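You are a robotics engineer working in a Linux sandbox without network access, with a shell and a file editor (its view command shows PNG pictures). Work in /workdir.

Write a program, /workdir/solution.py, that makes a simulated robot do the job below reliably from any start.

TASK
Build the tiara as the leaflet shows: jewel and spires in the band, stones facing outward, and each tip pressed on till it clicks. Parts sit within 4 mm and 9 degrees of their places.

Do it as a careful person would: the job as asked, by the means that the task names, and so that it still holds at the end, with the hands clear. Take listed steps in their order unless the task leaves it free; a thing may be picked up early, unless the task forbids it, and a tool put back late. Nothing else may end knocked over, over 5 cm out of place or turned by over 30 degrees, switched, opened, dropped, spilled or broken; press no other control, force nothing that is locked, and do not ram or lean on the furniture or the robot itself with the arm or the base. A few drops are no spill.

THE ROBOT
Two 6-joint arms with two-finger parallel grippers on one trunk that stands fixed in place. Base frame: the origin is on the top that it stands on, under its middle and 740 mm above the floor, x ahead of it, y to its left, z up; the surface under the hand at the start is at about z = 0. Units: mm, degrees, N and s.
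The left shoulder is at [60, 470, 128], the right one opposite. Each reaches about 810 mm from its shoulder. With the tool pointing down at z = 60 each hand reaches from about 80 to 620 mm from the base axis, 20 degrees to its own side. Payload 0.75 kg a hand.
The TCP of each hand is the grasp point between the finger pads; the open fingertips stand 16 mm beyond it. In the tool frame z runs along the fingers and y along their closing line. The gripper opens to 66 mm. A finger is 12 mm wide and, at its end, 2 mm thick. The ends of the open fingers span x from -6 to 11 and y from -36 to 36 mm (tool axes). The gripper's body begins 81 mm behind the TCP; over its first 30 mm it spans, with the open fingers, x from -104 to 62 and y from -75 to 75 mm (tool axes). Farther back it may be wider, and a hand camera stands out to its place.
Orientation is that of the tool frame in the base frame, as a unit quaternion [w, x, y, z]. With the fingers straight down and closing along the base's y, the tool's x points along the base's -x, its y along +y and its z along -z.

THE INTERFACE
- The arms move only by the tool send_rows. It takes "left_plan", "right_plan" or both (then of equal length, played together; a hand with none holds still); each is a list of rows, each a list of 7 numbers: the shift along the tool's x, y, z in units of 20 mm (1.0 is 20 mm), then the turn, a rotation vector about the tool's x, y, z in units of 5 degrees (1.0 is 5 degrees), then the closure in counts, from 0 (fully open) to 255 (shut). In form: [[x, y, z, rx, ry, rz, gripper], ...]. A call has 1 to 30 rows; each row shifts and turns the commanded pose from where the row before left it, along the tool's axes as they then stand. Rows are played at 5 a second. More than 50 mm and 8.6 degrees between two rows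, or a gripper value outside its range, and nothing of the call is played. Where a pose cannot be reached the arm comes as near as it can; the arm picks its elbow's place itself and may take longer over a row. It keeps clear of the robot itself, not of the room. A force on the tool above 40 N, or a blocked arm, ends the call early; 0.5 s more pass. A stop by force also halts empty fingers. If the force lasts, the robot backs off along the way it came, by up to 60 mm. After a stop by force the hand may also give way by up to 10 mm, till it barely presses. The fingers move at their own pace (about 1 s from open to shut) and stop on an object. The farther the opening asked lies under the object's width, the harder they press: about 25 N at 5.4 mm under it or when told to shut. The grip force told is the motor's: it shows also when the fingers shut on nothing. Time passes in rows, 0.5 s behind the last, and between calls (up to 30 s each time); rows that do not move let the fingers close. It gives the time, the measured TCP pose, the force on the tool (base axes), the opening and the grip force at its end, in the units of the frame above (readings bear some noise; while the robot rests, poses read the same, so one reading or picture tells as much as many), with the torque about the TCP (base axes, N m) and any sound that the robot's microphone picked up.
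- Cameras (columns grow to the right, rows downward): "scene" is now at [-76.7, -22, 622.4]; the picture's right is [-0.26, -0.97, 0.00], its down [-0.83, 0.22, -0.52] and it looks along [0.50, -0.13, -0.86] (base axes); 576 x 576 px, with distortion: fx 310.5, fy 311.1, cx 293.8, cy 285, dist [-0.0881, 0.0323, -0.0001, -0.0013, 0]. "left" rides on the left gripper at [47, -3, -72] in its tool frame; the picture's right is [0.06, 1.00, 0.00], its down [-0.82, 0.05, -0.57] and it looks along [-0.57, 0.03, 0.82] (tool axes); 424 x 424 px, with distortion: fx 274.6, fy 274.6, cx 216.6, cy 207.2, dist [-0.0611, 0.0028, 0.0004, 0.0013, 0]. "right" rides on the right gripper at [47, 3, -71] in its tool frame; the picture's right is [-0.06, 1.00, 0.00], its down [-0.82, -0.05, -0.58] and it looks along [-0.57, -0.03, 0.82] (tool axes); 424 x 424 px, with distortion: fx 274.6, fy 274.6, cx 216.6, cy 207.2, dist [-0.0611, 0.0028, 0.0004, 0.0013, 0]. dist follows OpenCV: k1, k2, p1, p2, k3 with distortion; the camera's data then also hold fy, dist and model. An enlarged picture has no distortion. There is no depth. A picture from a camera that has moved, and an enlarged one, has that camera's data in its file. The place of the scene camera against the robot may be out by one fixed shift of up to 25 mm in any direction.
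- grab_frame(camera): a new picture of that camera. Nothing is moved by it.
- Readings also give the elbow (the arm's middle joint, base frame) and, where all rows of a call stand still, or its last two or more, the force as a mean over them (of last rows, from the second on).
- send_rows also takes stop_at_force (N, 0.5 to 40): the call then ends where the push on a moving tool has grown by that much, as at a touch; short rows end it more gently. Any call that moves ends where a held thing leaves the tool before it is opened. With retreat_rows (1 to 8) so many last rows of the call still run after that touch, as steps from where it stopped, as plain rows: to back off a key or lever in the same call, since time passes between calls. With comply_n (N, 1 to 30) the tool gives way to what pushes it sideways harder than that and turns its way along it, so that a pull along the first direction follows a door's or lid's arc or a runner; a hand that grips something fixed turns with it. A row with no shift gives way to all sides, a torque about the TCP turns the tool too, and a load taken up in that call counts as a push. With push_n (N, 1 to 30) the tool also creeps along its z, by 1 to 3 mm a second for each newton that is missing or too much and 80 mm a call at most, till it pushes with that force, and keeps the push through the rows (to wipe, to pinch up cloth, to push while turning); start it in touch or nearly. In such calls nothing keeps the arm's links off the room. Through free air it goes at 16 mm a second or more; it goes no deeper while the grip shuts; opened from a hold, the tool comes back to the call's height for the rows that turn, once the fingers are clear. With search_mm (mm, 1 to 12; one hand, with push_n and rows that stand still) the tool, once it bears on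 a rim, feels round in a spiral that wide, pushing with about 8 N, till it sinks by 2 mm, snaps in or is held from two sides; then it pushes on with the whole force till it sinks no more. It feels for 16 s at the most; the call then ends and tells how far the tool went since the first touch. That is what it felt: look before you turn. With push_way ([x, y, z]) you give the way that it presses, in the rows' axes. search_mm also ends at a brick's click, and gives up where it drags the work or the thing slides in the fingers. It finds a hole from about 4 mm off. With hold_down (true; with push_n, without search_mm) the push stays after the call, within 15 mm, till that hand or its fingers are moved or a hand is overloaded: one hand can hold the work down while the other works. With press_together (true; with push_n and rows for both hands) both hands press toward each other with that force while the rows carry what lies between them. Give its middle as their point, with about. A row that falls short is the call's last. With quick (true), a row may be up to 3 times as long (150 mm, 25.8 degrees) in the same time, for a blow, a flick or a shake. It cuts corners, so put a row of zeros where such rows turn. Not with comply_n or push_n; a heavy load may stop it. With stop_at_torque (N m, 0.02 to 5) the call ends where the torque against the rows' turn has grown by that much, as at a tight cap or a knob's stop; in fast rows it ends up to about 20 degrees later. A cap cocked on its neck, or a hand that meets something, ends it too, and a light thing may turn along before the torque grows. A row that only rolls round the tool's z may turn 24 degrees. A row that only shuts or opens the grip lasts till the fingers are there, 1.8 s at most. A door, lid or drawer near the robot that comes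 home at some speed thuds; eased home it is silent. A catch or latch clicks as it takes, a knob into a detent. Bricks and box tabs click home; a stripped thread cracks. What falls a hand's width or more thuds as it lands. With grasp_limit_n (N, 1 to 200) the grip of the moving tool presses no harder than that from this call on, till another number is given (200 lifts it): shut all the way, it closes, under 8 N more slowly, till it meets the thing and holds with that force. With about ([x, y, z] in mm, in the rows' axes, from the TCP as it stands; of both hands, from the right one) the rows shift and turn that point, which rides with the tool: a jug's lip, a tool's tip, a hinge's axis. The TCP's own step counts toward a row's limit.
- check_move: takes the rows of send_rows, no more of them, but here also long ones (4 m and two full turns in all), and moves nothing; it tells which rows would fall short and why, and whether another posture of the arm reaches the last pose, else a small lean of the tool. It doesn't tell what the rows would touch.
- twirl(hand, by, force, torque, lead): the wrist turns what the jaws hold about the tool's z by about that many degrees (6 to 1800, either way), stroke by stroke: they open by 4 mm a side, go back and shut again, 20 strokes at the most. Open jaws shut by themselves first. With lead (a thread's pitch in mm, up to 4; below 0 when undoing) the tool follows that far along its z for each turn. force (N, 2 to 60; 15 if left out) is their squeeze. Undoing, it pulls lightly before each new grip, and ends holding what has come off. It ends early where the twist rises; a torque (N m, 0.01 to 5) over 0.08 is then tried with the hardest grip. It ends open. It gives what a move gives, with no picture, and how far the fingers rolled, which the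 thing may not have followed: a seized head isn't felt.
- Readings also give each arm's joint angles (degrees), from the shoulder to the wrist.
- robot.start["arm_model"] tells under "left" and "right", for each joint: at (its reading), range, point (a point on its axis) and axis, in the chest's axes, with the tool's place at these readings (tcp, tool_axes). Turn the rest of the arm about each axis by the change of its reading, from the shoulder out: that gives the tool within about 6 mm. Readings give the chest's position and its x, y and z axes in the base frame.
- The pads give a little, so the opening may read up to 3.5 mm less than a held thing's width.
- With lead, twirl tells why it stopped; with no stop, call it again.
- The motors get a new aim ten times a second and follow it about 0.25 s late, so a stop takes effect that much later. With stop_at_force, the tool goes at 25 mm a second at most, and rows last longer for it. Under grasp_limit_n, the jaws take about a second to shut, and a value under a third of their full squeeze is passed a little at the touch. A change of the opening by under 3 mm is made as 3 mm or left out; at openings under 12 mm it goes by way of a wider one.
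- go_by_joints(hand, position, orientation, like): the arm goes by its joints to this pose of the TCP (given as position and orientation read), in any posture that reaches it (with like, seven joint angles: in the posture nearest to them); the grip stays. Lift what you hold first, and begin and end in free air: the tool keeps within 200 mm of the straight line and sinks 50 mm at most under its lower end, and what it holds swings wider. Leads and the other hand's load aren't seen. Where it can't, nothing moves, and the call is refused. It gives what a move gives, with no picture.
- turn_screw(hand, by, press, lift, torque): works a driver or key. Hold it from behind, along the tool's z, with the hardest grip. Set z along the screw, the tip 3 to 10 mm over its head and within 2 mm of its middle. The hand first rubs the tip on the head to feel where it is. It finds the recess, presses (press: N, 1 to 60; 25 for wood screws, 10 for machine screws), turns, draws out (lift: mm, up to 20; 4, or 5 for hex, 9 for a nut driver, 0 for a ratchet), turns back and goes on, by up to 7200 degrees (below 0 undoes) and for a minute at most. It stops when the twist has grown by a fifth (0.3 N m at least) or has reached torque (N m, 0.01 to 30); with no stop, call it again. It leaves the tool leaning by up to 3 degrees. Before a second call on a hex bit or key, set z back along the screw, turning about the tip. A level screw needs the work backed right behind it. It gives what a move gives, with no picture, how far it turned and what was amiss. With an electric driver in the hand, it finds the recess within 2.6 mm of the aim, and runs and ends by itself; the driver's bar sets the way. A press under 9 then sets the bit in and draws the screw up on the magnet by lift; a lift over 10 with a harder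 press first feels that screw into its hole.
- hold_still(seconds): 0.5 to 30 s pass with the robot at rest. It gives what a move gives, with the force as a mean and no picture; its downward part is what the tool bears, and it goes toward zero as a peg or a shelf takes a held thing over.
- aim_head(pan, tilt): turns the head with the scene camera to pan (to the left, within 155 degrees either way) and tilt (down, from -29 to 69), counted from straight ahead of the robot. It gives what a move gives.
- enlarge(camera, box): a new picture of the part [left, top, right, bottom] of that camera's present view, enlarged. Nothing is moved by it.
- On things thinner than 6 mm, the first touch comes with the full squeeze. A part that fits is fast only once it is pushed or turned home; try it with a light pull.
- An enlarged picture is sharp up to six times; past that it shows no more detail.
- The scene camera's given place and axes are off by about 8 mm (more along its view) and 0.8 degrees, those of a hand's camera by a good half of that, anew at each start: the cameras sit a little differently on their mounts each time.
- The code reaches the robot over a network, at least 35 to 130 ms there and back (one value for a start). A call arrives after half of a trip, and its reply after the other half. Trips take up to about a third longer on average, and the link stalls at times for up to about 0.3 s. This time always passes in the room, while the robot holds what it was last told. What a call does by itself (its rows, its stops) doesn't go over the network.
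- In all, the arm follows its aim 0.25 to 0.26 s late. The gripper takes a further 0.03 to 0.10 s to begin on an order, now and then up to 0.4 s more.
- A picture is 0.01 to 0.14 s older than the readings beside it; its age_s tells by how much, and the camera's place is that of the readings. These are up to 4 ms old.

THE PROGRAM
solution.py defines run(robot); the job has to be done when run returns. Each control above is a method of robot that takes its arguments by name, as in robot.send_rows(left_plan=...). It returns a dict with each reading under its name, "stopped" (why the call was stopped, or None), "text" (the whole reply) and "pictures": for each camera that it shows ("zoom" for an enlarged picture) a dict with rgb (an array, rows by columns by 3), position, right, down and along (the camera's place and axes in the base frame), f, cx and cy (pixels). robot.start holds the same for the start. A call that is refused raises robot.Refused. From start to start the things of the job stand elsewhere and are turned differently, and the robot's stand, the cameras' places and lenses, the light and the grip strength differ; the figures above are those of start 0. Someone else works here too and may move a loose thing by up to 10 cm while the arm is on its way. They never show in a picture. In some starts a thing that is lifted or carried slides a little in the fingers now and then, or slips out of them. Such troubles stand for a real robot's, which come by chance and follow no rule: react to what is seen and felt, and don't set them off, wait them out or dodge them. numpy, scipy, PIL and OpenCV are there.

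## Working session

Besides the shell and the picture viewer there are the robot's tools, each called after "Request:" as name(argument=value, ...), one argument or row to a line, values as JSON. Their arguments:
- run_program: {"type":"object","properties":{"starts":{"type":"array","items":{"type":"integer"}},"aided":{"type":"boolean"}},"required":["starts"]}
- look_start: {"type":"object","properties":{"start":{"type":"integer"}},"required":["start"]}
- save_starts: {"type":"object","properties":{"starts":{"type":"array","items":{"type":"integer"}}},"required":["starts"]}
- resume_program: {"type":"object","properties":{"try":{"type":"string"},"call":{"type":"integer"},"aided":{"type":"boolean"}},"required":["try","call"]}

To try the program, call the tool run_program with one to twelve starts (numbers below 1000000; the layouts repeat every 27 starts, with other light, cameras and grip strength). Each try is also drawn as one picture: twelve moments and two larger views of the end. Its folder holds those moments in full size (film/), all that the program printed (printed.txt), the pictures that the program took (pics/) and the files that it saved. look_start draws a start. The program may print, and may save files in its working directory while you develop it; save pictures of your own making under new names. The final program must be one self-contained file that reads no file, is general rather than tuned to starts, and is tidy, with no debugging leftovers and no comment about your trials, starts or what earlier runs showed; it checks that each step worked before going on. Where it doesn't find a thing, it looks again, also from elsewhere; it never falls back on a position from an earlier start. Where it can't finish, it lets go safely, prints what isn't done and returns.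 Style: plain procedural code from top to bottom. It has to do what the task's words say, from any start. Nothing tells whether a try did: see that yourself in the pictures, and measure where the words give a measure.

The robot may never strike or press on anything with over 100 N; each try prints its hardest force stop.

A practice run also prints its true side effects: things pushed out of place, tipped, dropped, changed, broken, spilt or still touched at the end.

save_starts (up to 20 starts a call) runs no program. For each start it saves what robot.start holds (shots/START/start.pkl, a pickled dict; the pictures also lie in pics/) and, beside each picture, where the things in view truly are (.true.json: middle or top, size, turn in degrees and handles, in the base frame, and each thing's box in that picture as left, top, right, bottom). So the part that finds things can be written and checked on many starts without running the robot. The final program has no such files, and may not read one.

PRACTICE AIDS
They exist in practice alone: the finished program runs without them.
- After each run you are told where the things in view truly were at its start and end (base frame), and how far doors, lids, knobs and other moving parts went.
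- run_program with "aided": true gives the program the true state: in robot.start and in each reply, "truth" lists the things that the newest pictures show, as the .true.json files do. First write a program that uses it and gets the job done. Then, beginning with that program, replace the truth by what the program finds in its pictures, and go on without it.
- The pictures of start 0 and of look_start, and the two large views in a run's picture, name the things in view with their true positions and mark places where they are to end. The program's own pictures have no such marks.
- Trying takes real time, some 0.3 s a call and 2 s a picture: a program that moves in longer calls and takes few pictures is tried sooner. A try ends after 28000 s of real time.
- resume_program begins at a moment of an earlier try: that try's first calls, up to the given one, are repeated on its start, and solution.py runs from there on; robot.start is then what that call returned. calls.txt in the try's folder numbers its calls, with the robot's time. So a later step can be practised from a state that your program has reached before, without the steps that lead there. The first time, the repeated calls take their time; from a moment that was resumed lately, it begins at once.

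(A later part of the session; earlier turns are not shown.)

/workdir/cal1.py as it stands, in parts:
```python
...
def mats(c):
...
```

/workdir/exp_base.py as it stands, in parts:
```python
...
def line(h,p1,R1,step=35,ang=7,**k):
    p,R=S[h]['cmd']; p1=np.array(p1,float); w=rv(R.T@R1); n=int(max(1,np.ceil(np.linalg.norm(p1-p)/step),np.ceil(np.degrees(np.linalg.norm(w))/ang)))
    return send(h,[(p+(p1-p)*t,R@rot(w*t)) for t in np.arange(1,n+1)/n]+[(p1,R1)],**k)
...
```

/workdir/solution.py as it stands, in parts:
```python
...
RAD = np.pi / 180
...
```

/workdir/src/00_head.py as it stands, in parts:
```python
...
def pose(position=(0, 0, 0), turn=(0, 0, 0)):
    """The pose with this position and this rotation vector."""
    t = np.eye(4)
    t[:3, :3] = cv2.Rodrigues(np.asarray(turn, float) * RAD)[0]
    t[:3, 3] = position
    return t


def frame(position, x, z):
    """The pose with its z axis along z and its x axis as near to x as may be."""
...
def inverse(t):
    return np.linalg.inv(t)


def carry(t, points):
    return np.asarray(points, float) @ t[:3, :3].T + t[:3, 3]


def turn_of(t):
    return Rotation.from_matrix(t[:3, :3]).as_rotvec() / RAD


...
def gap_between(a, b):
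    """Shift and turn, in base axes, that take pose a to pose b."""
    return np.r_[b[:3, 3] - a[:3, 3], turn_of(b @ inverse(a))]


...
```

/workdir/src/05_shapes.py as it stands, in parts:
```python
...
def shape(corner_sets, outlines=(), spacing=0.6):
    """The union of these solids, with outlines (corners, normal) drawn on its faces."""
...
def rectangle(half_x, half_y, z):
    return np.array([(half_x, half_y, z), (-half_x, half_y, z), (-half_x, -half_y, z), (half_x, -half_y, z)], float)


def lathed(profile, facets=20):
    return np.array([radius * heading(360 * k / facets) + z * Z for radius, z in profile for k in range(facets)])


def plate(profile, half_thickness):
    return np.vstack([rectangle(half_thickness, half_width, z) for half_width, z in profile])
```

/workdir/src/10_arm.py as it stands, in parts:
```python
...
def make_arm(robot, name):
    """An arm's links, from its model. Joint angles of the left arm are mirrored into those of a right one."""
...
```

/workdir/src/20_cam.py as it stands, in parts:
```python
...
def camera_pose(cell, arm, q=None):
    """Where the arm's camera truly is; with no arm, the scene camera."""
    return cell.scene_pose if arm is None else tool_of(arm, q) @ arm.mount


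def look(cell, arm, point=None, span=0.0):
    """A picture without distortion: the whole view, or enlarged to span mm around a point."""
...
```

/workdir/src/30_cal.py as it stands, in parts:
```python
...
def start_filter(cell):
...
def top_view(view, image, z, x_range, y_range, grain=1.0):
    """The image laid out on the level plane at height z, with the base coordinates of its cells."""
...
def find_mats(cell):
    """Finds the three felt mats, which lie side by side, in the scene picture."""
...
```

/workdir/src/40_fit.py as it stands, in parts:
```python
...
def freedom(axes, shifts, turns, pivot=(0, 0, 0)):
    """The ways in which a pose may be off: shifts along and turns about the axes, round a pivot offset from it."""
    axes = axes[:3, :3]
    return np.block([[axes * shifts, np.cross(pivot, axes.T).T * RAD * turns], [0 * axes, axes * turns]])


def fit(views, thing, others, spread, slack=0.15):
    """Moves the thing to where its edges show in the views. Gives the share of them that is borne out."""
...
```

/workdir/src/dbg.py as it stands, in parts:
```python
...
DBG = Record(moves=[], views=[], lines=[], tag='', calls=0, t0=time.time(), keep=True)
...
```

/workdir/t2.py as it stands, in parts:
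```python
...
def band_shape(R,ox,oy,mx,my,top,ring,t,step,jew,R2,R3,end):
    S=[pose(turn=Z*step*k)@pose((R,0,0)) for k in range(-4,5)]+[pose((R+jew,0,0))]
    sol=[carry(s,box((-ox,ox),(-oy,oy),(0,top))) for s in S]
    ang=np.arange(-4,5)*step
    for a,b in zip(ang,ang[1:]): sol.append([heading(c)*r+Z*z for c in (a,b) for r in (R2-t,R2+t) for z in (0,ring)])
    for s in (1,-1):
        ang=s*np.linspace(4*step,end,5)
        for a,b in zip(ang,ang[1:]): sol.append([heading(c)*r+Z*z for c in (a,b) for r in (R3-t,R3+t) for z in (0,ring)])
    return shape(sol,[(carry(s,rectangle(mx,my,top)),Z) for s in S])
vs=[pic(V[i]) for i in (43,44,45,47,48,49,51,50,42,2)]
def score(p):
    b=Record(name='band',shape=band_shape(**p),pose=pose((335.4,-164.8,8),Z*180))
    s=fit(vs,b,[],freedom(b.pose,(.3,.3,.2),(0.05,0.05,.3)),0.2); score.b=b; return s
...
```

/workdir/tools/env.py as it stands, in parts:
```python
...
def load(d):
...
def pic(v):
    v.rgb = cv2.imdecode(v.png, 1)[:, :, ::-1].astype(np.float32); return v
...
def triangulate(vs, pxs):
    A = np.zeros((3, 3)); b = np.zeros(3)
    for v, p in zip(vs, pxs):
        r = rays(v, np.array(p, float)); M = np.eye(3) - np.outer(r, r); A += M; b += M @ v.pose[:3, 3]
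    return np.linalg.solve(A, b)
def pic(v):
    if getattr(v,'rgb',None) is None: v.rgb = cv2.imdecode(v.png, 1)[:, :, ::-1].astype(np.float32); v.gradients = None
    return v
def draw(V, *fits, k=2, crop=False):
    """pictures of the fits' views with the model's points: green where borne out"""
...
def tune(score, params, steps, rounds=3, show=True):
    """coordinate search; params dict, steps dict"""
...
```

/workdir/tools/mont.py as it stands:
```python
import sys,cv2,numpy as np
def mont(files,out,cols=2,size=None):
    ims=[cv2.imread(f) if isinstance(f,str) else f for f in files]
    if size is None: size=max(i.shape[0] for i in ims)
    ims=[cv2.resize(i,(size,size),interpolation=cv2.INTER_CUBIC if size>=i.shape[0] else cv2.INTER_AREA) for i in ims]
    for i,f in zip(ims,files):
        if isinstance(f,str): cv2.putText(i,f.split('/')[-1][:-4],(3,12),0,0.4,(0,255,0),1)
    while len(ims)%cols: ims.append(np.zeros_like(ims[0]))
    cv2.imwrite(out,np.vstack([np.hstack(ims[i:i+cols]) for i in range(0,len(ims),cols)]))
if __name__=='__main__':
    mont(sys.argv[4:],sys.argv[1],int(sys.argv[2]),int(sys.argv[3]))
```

View /workdir/v/s.png

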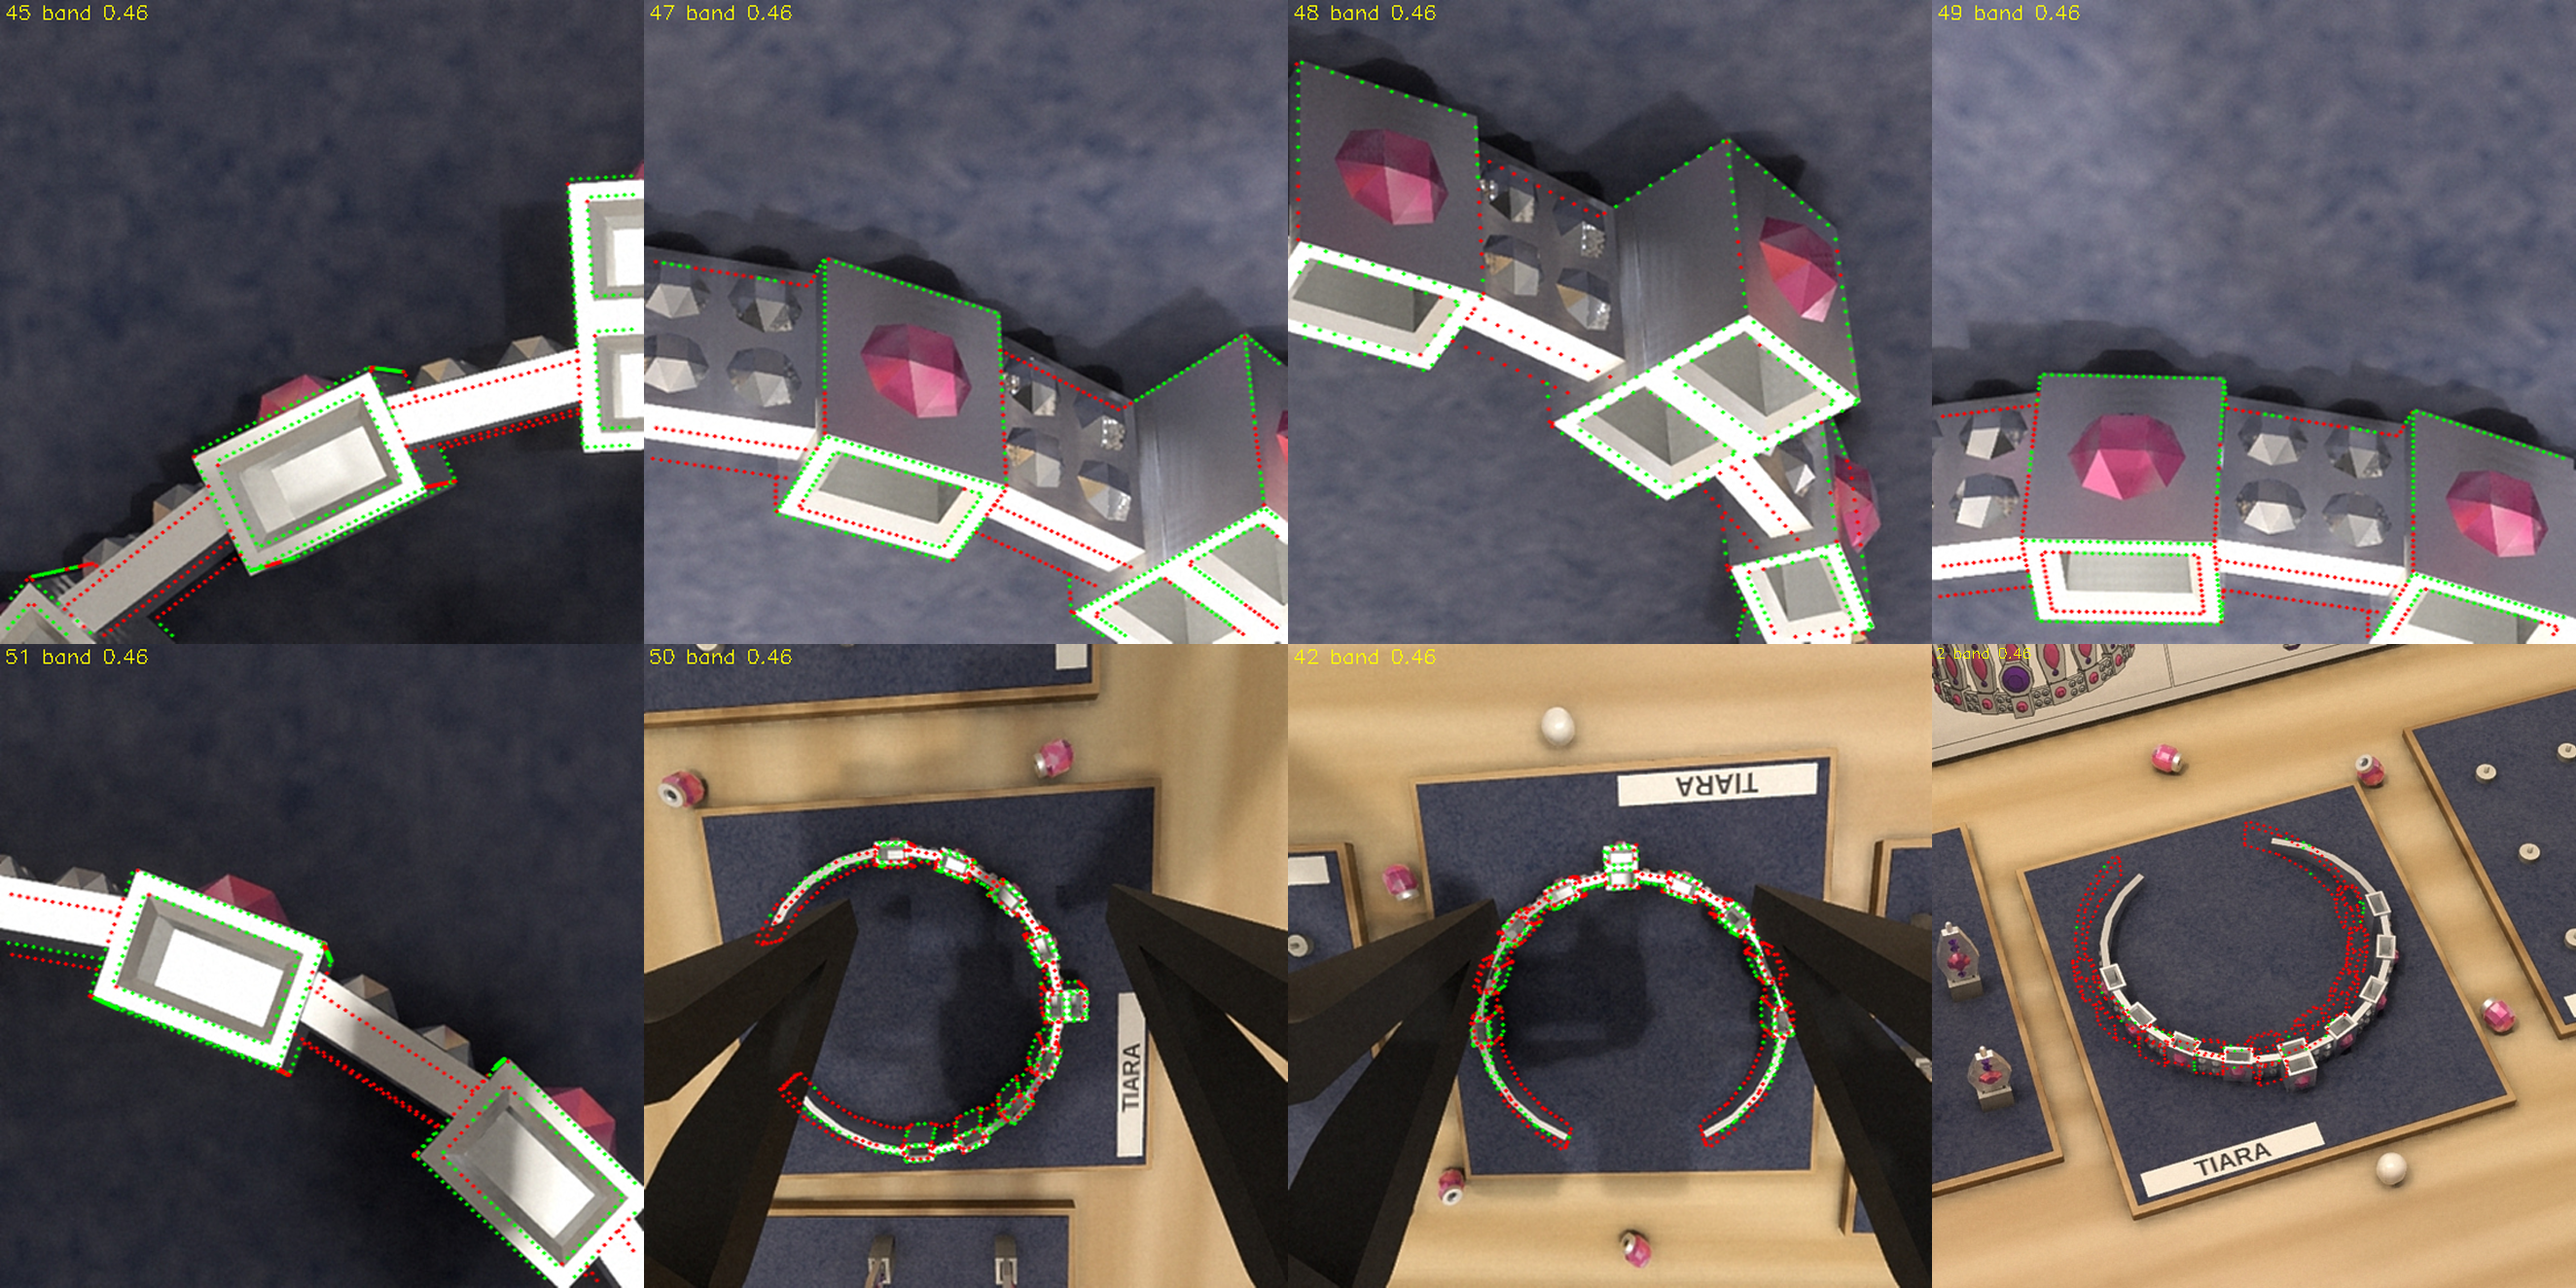

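```bash
cd /workdir && export OMP_NUM_THREADS=1 && python - <<'E'
s=open('t2.py').read()
s=s.replace("for z in (0,ring)])\n    return","for z in (0,ring3)])\n    return").replace("R3,end)","R3,end,ring3)")
s=s.replace("def score","for v in vs: v.pose=camera_pose(cell,v.arm,v.q)\ndef score")
s=s[:s.index("p=dict(")]+'''p=dict(R=72,ox=4.65,oy=7.15,mx=3.35,my=5.85,top=17.1,ring=14,t=1.7,step=22,jew=9.25,R2=74,R3=72.3,end=150,ring3=12)
p=max((dict(p,R2=a,ring=b) for a in (73.5,74,74.5) for b in (13,14,15)),key=score)
p=max((dict(p,R3=a,ring3=b) for a in (72,73,74) for b in (8,10,12,14)),key=score)
p=tune(score,p,dict(R2=.2,ring=.4,t=.1,R3=.3,ring3=.5,top=.2,R=.2,ox=.08,oy=.08,mx=.08,my=.08,step=.05,jew=.1,end=1),2)
print(score.b.pose[:3,3])
mont([draw(V,DBG.last_fit,k=1.2)[i] for i in (3,7,9)],'v/s.png',3)
'''
open('t2.py','w').write(s)
E
python t2.py
```

```text
0.617 {'R': 72.0, 'ox': 4.65, 'oy': 7.15, 'mx': 3.35, 'my': 5.85, 'top': 17.1, 'ring': 15.0, 't': 1.8, 'step': 22.0, 'jew': 9.25, 'R2': 74.3, 'R3': 73.4, 'end': 150.0, 'ring3': 8.5}
0.630 {'R': 72.0, 'ox': 4.65, 'oy': 7.15, 'mx': 3.39, 'my': 5.85, 'top': 17.0, 'ring': 15.0, 't': 1.85, 'step': 22.02, 'jew': 9.25, 'R2': 74.3, 'R3': 73.55, 'end': 150.0, 'ring3': 8.25}
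[ 335.4  -164.79    8.33]
```

View /workdir/v/s.png

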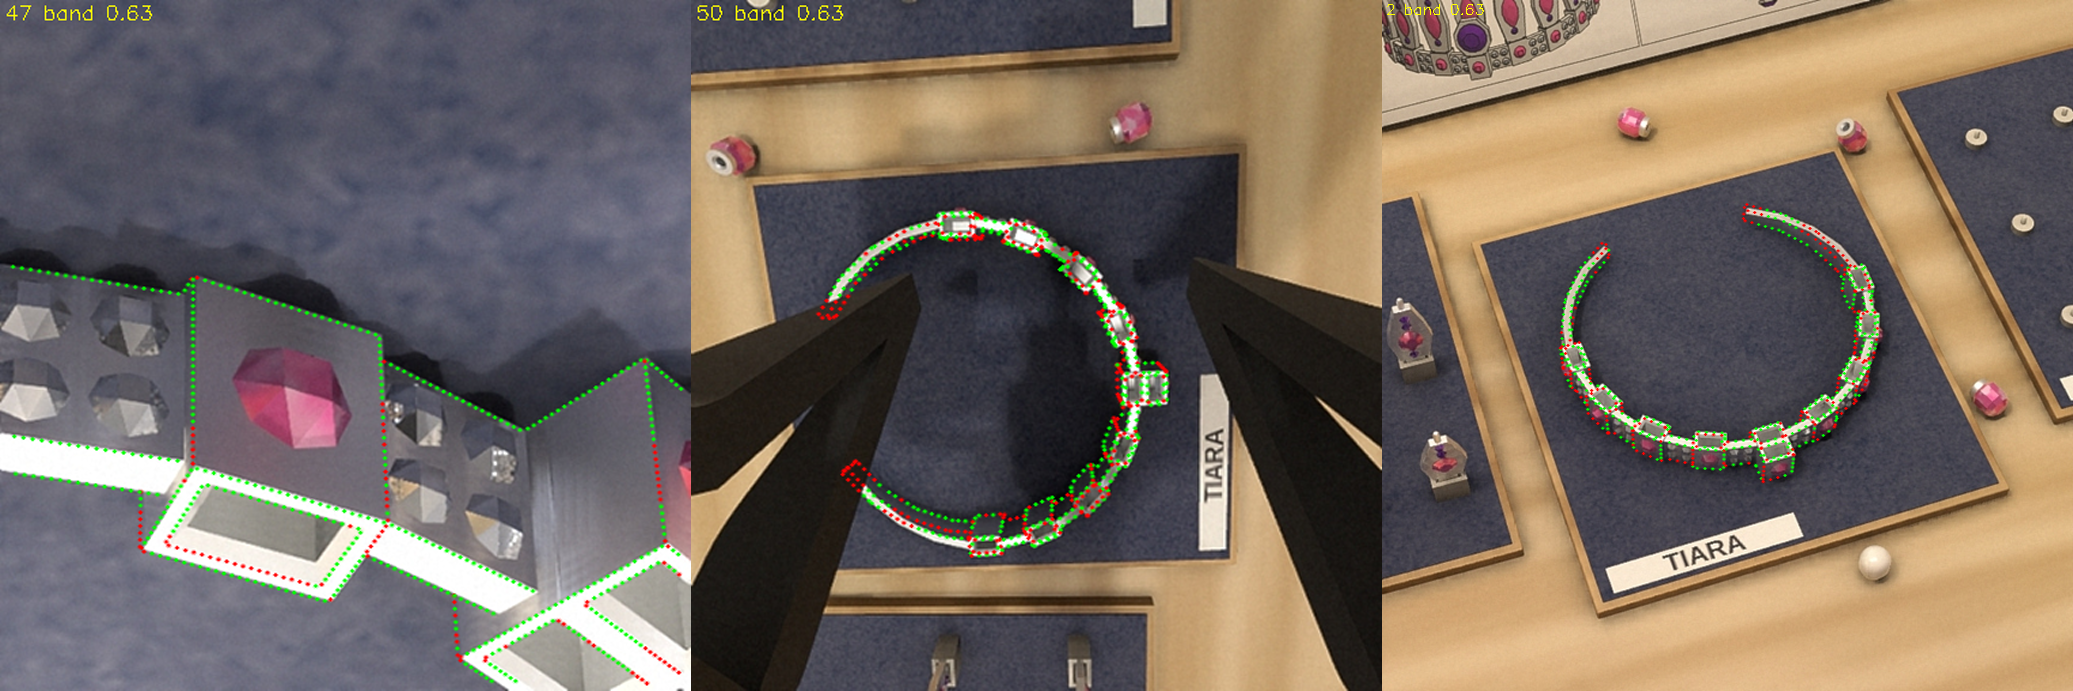

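```bash
cd /workdir && export OMP_NUM_THREADS=1 && cat > t3.py <<'E'
exec(open('tools/env.py').read())
cell,V,M=load('runs/009_start17')
S=cell.mats[0]
def holder(hx,hy,h,sx,sy): return shape([box((-hx,hx),(-hy,hy),(0,h))],[(rectangle(sx,sy,h),Z)])
def spire(H,sh,w0,w1,f1,w2,f2,w3,t,pin,pr,tab):
    L=H-pin-sh
    return shape([plate([(w0,sh),(w1,sh+f1*L),(w2,sh+f2*L),(w3,sh+L)],t), plate([(tab,0),(tab,sh+1)],t), lathed([(pr,H-pin-1),(pr,H-1),(pr-0.6,H)],12)])
def at(x,y,z): return S@pose((x,y,z),Z*180)
sets=[(46.4,(-75.3,-70.5),(61,62,63)),(55.7,(-75.3,-23.5),(67,68,69)),(87,(-75.3,70.5),(64,65,66,72,70)),(75,(60.5,23.5),(71,))]
H={}
def hscore(p):
    s=0; hscore.f=[]
    for h,xy,ids in sets:
        vs=[pic(V[i]) for i in ids]
        o=Record(shape=spire(h,14,6.7,10.3,.39,7.6,.72,3.6,2,5.5,1.5,4.5),pose=at(*xy,2))
        b=Record(name='holder',shape=holder(**p),pose=at(*xy,0))
        s+=fit(vs,b,[o],freedom(b.pose,(1.5,1.5,.1),(0.01,0.01,.1)),0.1); H[h]=b; hscore.f.append(DBG.last_fit)
    return s/4
p=tune(hscore,dict(hx=4.9,hy=7.6,h=15,sx=2.5,sy=5.2),dict(hx=.2,hy=.2,h=.4,sx=.2,sy=.2),2)
for h in H: print(carry(inverse(S),H[h].pose[:3,3]))
def score(p):
    s=0; score.f=[]; p=dict(p); dh=[p.pop('H%d'%i) for i in range(4)]
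    for (h,xy,ids),hh in zip(sets,dh):
        vs=[pic(V[i]) for i in ids]
        o=Record(name='spire',shape=spire(hh,**p),pose=H[h].pose@pose((0,0,2.2)))
        s+=fit(vs,o,[H[h]],freedom(o.pose,(.3,.3,.05),(1.5,1.5,1.5),Z*7),0.1); score.f.append(DBG.last_fit)
    return s/4
p=tune(score,dict(H0=46.4,H1=55.7,H2=87,H3=75,sh=14,w0=6.7,w1=10.3,f1=.39,w2=7.6,f2=.72,w3=3.6,t=2,pin=5.5,pr=1.5,tab=4.5),dict(pin=.4,sh=.4,w0=.2,w1=.2,f1=.02,w2=.3,f2=.03,w3=.2,t=.1,pr=.1,tab=.1,H0=.3,H1=.3,H2=.3,H3=.3),3)
for f in score.f: print(turn_of(inverse(at(0,0,0))@f['pose']), f['doubt'])
d=draw(V,*score.f,*hscore.f,k=1)
mont([d[i] for i in (1,2,4,5,6,7,9,11)],'v/s.png',4)
E
python t3.py
```

```text
0.515 {'hx': 4.5, 'hy': 8.0, 'h': 14.6, 'sx': 2.5, 'sy': 5.2}
0.568 {'hx': 4.5, 'hy': 8.1, 'h': 14.0, 'sx': 2.2, 'sy': 5.1}
[-70.88 -71.13   0.  ]
[-70.37 -24.12   0.02]
[-70.61  69.68   0.11]
[65.12 22.22  0.01]
0.614 {'H0': 46.4, 'H1': 55.1, 'H2': 87.0, 'H3': 74.7, 'sh': 14.0, 'w0': 6.9, 'w1': 10.5, 'f1': 0.39, 'w2': 7.6, 'f2': 0.72, 'w3': 4.0, 't': 1.9, 'pin': 5.9, 'pr': 1.6, 'tab': 4.7}
0.620 {'H0': 46.55, 'H1': 55.55, 'H2': 87.15, 'H3': 74.7, 'sh': 13.8, 'w0': 6.9, 'w1': 10.5, 'f1': 0.39, 'w2': 7.6, 'f2': 0.72, 'w3': 4.0, 't': 1.9, 'pin': 6.1, 'pr': 1.55, 'tab': 4.65}
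0.623 {'H0': 46.62, 'H1': 55.55, 'H2': 87.23, 'H3': 74.7, 'sh': 13.8, 'w0': 6.85, 'w1': 10.5, 'f1': 0.39, 'w2': 7.6, 'f2': 0.72, 'w3': 4.0, 't': 1.92, 'pin': 6.1, 'pr': 1.55, 'tab': 4.67}
[-0.14 -1.61 -0.34] [0.1  0.07 0.05 0.1  0.14 0.3 ]
[-0.18 -1.24 -0.19] [0.1  0.07 0.05 0.07 0.13 0.29]
[-0.05 -2.24 -0.05] [0.07 0.06 0.04 0.04 0.05 0.14]
[-0.16  0.24  2.34] [0.12 0.32 0.05 0.31 0.09 0.24]
```

View /workdir/v/s.png

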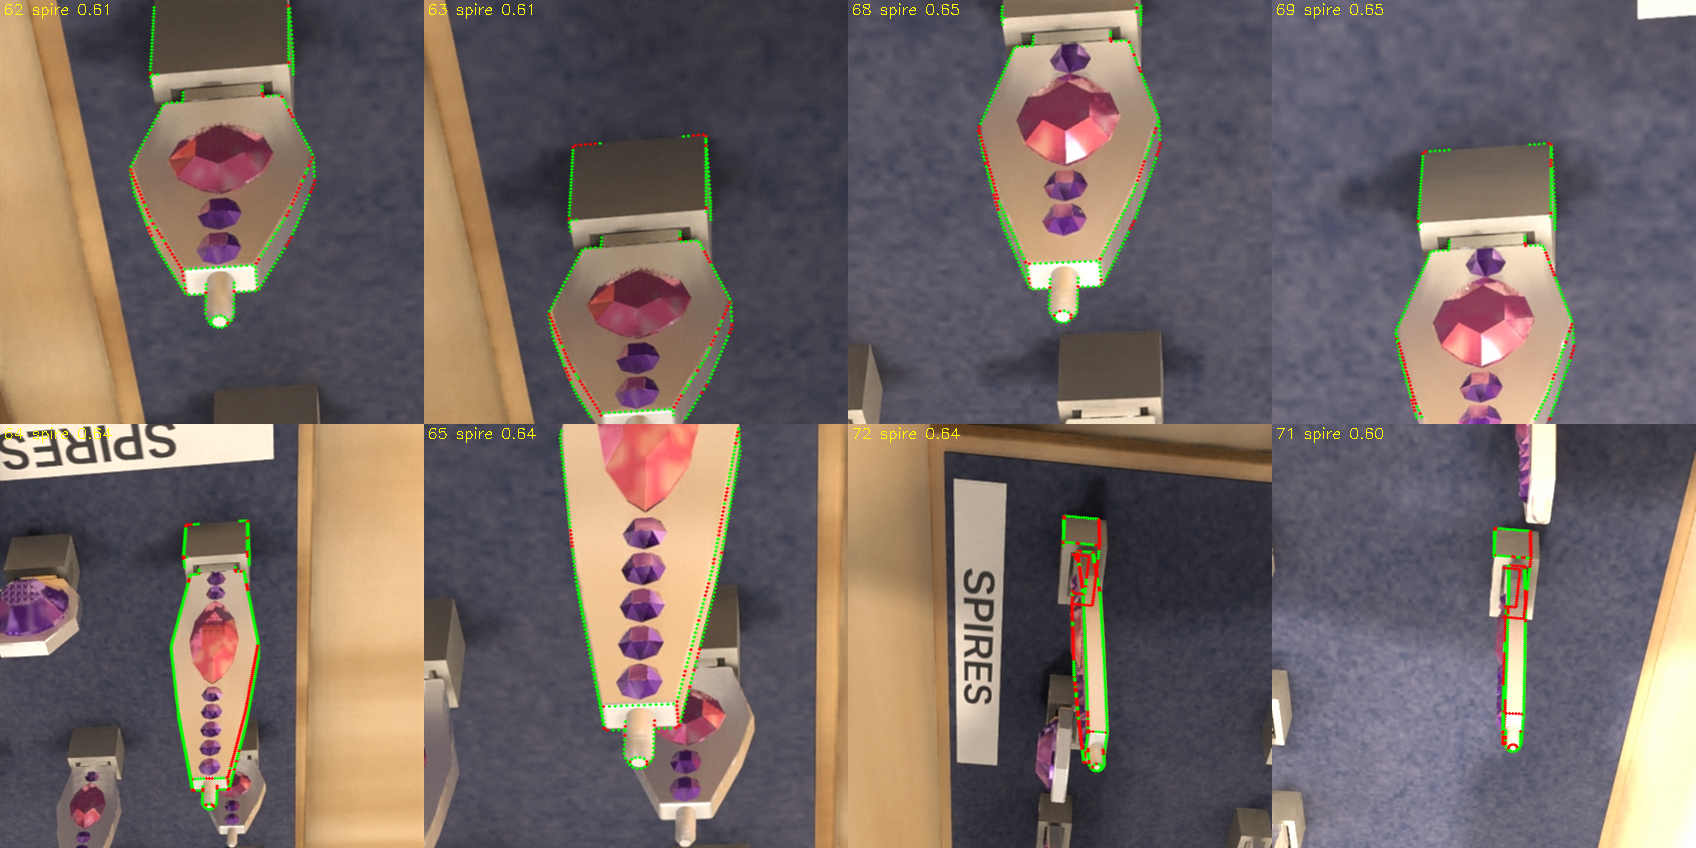

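```bash
cd /workdir && export OMP_NUM_THREADS=1 && cat > t4.py <<'E'
exec(open('t3.py').read().split('sets=')[0])
def best(score,p,**grid):
    import itertools
    return max((dict(p,**dict(zip(grid,v))) for v in itertools.product(*grid.values())),key=score)
hb=Record(name='holder',shape=holder(5.5,8.1,14.2,2.4,5.2),pose=at(-69.7,23,0))
vs=[pic(V[i]) for i in (58,59,60,70)]
def jewel(c,r,t,sr,tr,th,tab):
    sh=c-r; k=r*np.tan(22.5*RAD)
    T=pose((0,0,c),Y*90)
    return shape([plate([(k,sh),(r,c-k),(r,c+k),(k,c+r)],t),plate([(tab,0),(tab,sh+1)],t),carry(T,lathed([(sr,t-.01),(tr,th)],12))])
def score(p):
    o=Record(name='jewel',shape=jewel(**p),pose=at(-69.7,23,2.2)@pose(turn=Y*2)); score.o=o
    return fit(vs,o,[hb],freedom(o.pose,(.6,.6,.05),(1.5,1.5,1.5),Z*7),0.1)
p=dict(c=26,r=12,t=1.95,sr=10.3,tr=5.5,th=7,tab=4.6)
p=best(score,p,c=(25.5,26,26.5),r=(11.6,12,12.4),th=(6,6.5,7))
p=tune(score,p,dict(c=.2,r=.2,t=.1,sr=.3,tr=.3,th=.3),2); print(carry(inverse(S),score.o.pose[:3,3]),turn_of(inverse(at(0,0,0))@score.o.pose))
d=draw(V,DBG.last_fit,k=1); D=[d[1],d[3]]
def crystal(cr,ch,r0,r,z1,z2,r3,H,hole):
    return shape([lathed([(cr,0),(cr,ch+.1)],24),lathed([(r0,ch),(r,z1),(r,z2),(r3,H)],NF)],[(lathed([(hole,0)],16),-Z)])
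vs=[pic(V[i]) for i in (54,55)]
k=424/380
c=triangulate(vs,[np.array([234,270])*k,np.array([527-380,297])*k]); m=triangulate(vs,[np.array([192,252])*k,np.array([515-380,195])*k]); print(c,m)
T0=frame(c,Z,m-c)
def score(p):
    sh=crystal(**p); r=[]
    for a in score.rolls:
        o=Record(name='crystal',shape=sh,pose=T0@pose(turn=Z*a)); r.append((fit(vs,o,[],freedom(o.pose,(.4,.4,.4),(3,3,3)),0.1),a,o.pose,DBG.last_fit))
    s,score.a,score.pose,DBG.last_fit=max(r,key=lambda x:x[0]); return s
for NF in (10,12):
    score.rolls=(0,180/NF)
    p=dict(cr=4.6,ch=3,r0=4.6,r=7,z1=6,z2=13,r3=4.5,H=17,hole=2.4)
    p=best(score,p,z1=(5.5,6.5),z2=(12,13,14),r3=(3.5,4.5)); score.rolls=(score.a,)
    p=tune(score,p,dict(cr=.2,ch=.4,r0=.3,r=.2,z1=.4,z2=.4,r3=.4,H=.4,hole=.2),2); print(NF,score.pose[:3,2:].T)
    D+=draw(V,DBG.last_fit,k=1)
vs=[pic(V[i]) for i in (56,57)]
c=triangulate(vs,[np.array([958-760,247])*k,np.array([1284-1140,212])*k]); print(c)
def pearl(cr,ch,r0,r,z1,z2,r3,z3,r4,H):
    return shape([lathed([(cr,0),(cr,ch+.1)],24),lathed([(r0,ch),(r,z1),(r,z2),(r3,z3),(r4,H)],24)])
def score(p):
    o=Record(name='pearl',shape=pearl(**p),pose=pose((c[0],c[1],8.2))); score.o=o; return fit(vs,o,[],freedom(o.pose,(.6,.6,.1),(.1,.1,0)),0.1)
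p=dict(cr=4.8,ch=3,r0=5,r=7,z1=6,z2=11,r3=5,z3=14,r4=2,H=15.3)
p=tune(score,p,dict(cr=.2,r=.2,r0=.3,z1=.5,z2=.5,r3=.4,r4=.5,ch=.4,z3=.4),2)
D+=draw(V,DBG.last_fit,k=1)
mont(D,'v/s.png',4,400)
E
python t4.py
```

```text
0.465 {'c': 26.0, 'r': 12.4, 't': 2.05, 'sr': 9.7, 'tr': 5.5, 'th': 7.0, 'tab': 4.6}
0.465 {'c': 26.0, 'r': 12.4, 't': 2.05, 'sr': 9.7, 'tr': 5.5, 'th': 7.0, 'tab': 4.6}
[-70.63  22.98   2.17] [0.29 0.84 0.19]
[ 433.05 -269.16   16.84] [ 432.73 -273.36    6.79]
0.323 {'cr': 4.6, 'ch': 3.0, 'r0': 4.6, 'r': 7.0, 'z1': 6.5, 'z2': 13.4, 'r3': 3.5, 'H': 17.0, 'hole': 2.4}
0.323 {'cr': 4.6, 'ch': 3.0, 'r0': 4.6, 'r': 7.0, 'z1': 6.5, 'z2': 13.2, 'r3': 3.5, 'H': 17.0, 'hole': 2.4}
10 [[  -0.01   -0.49   -0.87]
 [ 433.1  -268.97   16.59]]
0.391 {'cr': 5.0, 'ch': 3.0, 'r0': 4.3, 'r': 7.2, 'z1': 6.9, 'z2': 13.0, 'r3': 3.5, 'H': 17.0, 'hole': 2.8}
0.417 {'cr': 5.1, 'ch': 2.8, 'r0': 4.3, 'r': 7.1, 'z1': 6.9, 'z2': 13.0, 'r3': 3.5, 'H': 17.0, 'hole': 2.9}
12 [[  -0.07   -0.5    -0.86]
 [ 433.28 -268.77   16.39]]
[ 401.8  -443.83   15.93]
0.705 {'cr': 5.0, 'ch': 3.8, 'r0': 5.6, 'r': 7.0, 'z1': 5.0, 'z2': 11.0, 'r3': 5.4, 'z3': 14.0, 'r4': 2.0, 'H': 15.3}
0.725 {'cr': 5.1, 'ch': 4.0, 'r0': 5.75, 'r': 7.0, 'z1': 5.0, 'z2': 11.0, 'r3': 5.4, 'z3': 14.0, 'r4': 2.25, 'H': 15.3}
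```

View /workdir/v/s.png

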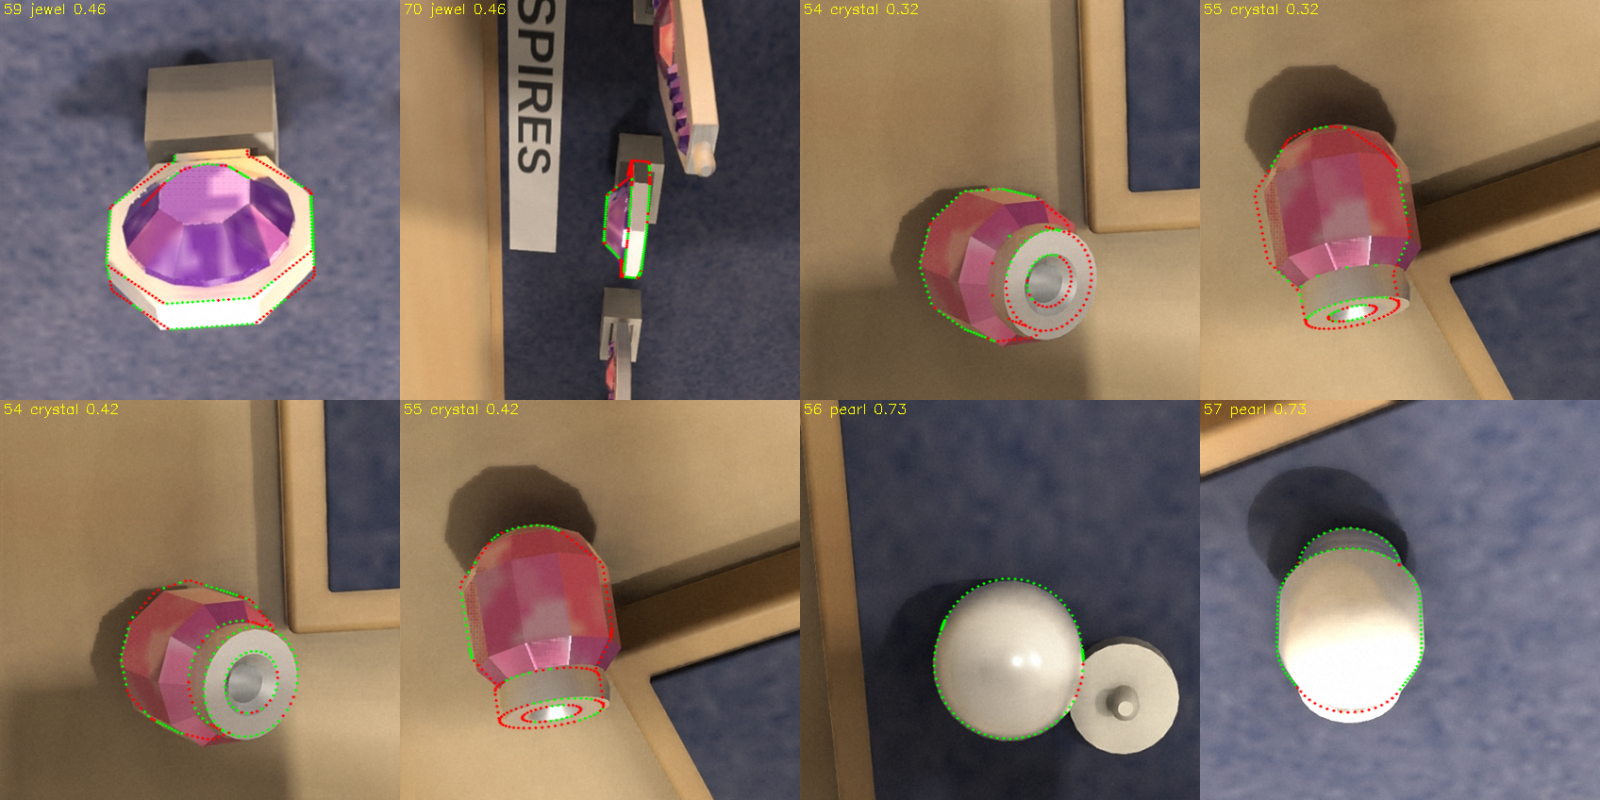

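```bash
cd /workdir && export OMP_NUM_THREADS=1 && cat > t5.py <<'E'
exec(open('tools/env.py').read())
cell,V,M=load('runs/009_start17')
def fingers(w,x0,x1,t,xa,xb,yo,xo,ext):
    Zt,Zb=15.5,-22
    c=np.array([(x0,0,Zt),(x1,0,Zt),(x0,t,Zt),(x1,t,Zt),(xa,0,Zb),(xb,0,Zb),(xo,yo,Zb),(-18,yo,Zb)])
    return shape([(c+Y*(w/2+ext))*[1,s,1] for s in (1,-1)])
G=[(19,20),(22,23),(25,26),(28,29),(31,32),(34,35),(37,38),(40,41)]
def score(p):
    s=0; score.f=[]; score.r=[]
    for g in G:
        vs=[pic(V[i]) for i in g]; T=vs[0].pose@inverse(vs[0].mount)
        o=Record(name='f',shape=fingers(vs[0].opening,**p),pose=T)
        s+=fit(vs,o,[],freedom(T,(.7,.7,.7),(.2,.2,.3)),0.02); score.f.append(DBG.last_fit); score.r.append(np.r_[vs[0].opening,gap_between(np.eye(4),inverse(T)@o.pose)])
    return s/len(G)
p=dict(x0=-1.4,x1=8.6,t=1.3,xa=-8.1,xb=16,yo=17,xo=21,ext=0)
p=tune(score,p,dict(xa=.4,xo=1,yo=.6,xb=.4,x0=.2,t=.15),3); print(np.array(score.r))
d=draw(V,*score.f,k=1); mont([d[i] for i in (1,7,8,15)],'v/s.png',4,400)
E
python t5.py
```

```text
0.442 {'x0': -1.4, 'x1': 8.6, 't': 1.6, 'xa': -7.3, 'xb': 18.0, 'yo': 18.2, 'xo': 16.0, 'ext': 0.0}
0.443 {'x0': -1.4, 'x1': 8.6, 't': 1.6, 'xa': -7.3, 'xb': 18.0, 'yo': 17.9, 'xo': 16.0, 'ext': 0.0}
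0.444 {'x0': -1.35, 'x1': 8.6, 't': 1.6, 'xa': -7.2, 'xb': 18.0, 'yo': 17.9, 'xo': 16.0, 'ext': 0.0}
[[65.9  -0.58  0.62  0.72 -0.12  1.06  0.02]
 [50.   -0.39  0.5   0.32 -0.08  0.61  0.01]
 [29.9  -0.04  0.45 -0.07 -0.12 -0.49  0.01]
 [11.9  -0.16  0.53  0.2   0.12 -0.1   0.16]
 [65.9   0.12  0.03 -0.22  0.41 -0.2   0.1 ]
 [50.    0.14 -0.29 -0.26 -0.33 -0.33 -0.34]
 [29.9   0.13 -0.16 -0.22 -0.   -0.24 -0.19]
 [11.9  -0.06 -0.14  0.22  0.07 -0.31 -0.24]]
```

View /workdir/v/s.png

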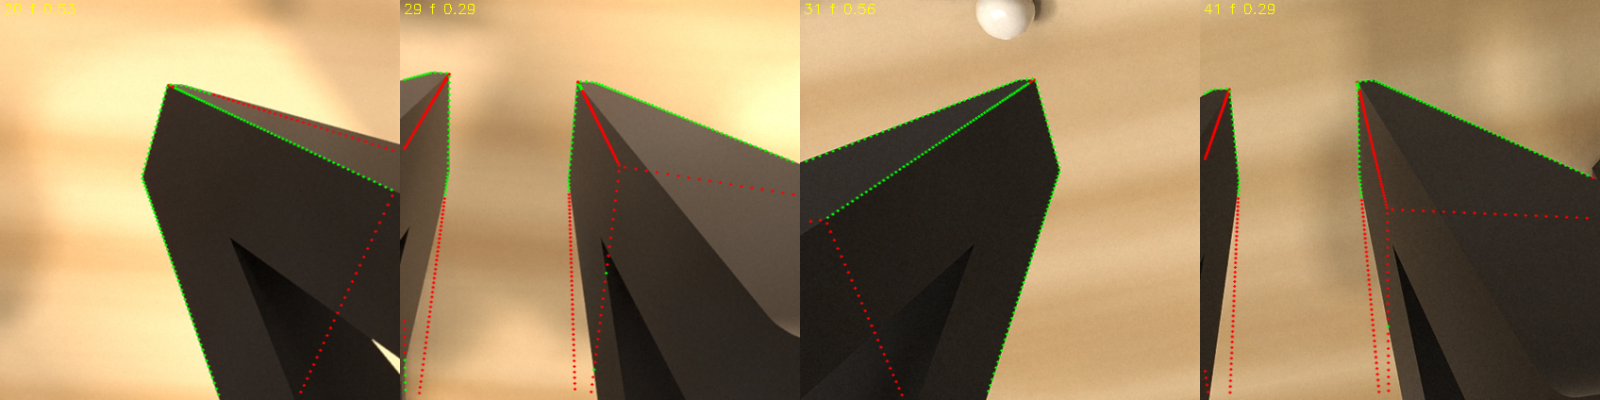

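```bash
cd /workdir && export OMP_NUM_THREADS=1 && python - <<'E'
s=open('t5.py').read()
s=s.replace("yo,xo,ext)","yo,xo,ext,ya)").replace("(xa,0,Zb),(xb,0,Zb)","(xa,ya,Zb),(xb,ya,Zb)")
s=s[:s.index("p=dict(x0")]+'''p=dict(x0=-1.4,x1=8.6,t=1.5,xa=-14,xb=13,yo=17,xo=17,ext=0,ya=3.5)
import itertools
p=max((dict(p,ya=ya,xa=-7.3-k*ya,xb=18-j*ya) for ya in (2.5,3,3.5,4) for k in (1.6,2.0,2.4) for j in (1.0,)),key=score)
p=tune(score,p,dict(xa=.6,ya=.2,xo=1,yo=.6,xb=.6,x0=.2,t=.15),3); print(np.array(score.r))
d=draw(V,*score.f,k=1); mont([d[i] for i in (1,7,8,15)],'v/s.png',4,400)
'''
open('t5.py','w').write(s)
E
python t5.py
```

```text
0.620 {'x0': -1.6, 'x1': 8.6, 't': 1.65, 'xa': -15.3, 'xb': 15.8, 'yo': 15.8, 'xo': 17.0, 'ext': 0.0, 'ya': 4.0}
0.626 {'x0': -1.5, 'x1': 8.6, 't': 1.65, 'xa': -15.0, 'xb': 15.8, 'yo': 15.8, 'xo': 17.0, 'ext': 0.0, 'ya': 4.1}
0.628 {'x0': -1.5, 'x1': 8.6, 't': 1.65, 'xa': -15.3, 'xb': 15.8, 'yo': 15.8, 'xo': 17.0, 'ext': 0.0, 'ya': 4.1}
[[65.9  -0.23  0.58  0.1  -0.01  0.13  0.  ]
 [50.   -0.3   0.5   0.22 -0.12  0.14 -0.03]
 [29.9  -0.27  0.45  0.11 -0.23  0.19 -0.13]
 [11.9  -0.54  0.45  0.94 -0.23  0.23 -0.29]
 [65.9   0.06 -0.12 -0.31  0.16  0.09 -0.05]
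 [50.   -0.06 -0.11 -0.    0.22  0.08 -0.02]
 [29.9  -0.07 -0.07  0.13  0.41 -0.13  0.15]
 [11.9  -0.33 -0.13  0.85  0.26 -0.48 -0.02]]
```

View /workdir/v/s.png

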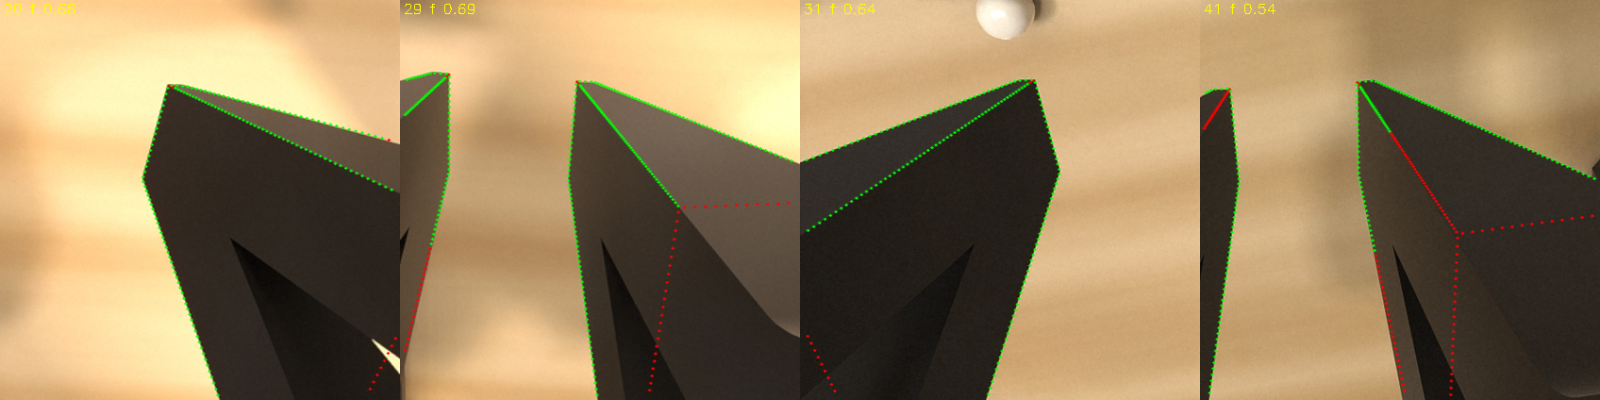

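```bash
cd /workdir && export OMP_NUM_THREADS=1
cat >> tools/env.py <<'E'
class Still:
    """a robot that only gives enlargements of its start pictures"""
    def __init__(s, n): s.start = pickle.load(open('/workdir/shots/%d/start.pkl' % n, 'rb')); s.n = n
    def enlarge(s, camera, box):
        p = s.start['pictures'][camera]; n = len(p['rgb']); k = n / (box[2] - box[0])
        K = np.array([[p['f'], 0, p['cx']], [0, p.get('fy', p['f']), p['cy']], [0, 0, 1]])
        K2 = np.array([[p['f'] * k, 0, (p['cx'] - box[0] + .5) * k - .5], [0, p['f'] * k, (p['cy'] - box[1] + .5) * k - .5], [0, 0, 1]])
        return {'pictures': {'zoom': dict(p, rgb=cv2.undistort(np.array(p['rgb']), K, np.array(p['dist']), None, K2), f=K2[0, 0], cx=K2[0, 2], cy=K2[1, 2])}}
def truth(n): return json.load(open(glob.glob('/workdir/shots/%d/pics/*scene.true.json' % n)[0]))['things']
def still_cell(n):
    robot = Still(n); cell = Record(robot=robot)
    cell.left, cell.right = cell.arms = [make_arm(robot, 'left'), make_arm(robot, 'right')]
    start_filter(cell); return cell
E
cat > t6.py <<'E'
exec(open('tools/env.py').read())
ims=[]
for n in (0,1,2,4,5,7,8,9,11,13,16,20):
    c=still_cell(n); ok=find_mats(c); v=look(c,None)
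    im,pts=top_view(v,v.rgb,0,(-60,740),(-760,520),3.2)
    im=im[::-1,::-1,::-1].astype(np.uint8).copy()
    for x in (0,200,400,500,600): cv2.line(im,(0,int((740-x)/3.2)),(12,int((740-x)/3.2)),(0,255,0))
    for y in (400,200,0,-200,-400,-600): cv2.line(im,(int((520-y)/3.2),0),(int((520-y)/3.2),10),(0,255,0))
    cv2.putText(im,'%d %s'%(n,ok),(15,24),0,0.5,(0,255,255),1); ims.append(im)
cv2.imwrite('v/s.png',np.vstack([np.hstack(ims[i:i+4]) for i in (0,4,8)]))
E
python t6.py
```

```text
(no output)
```

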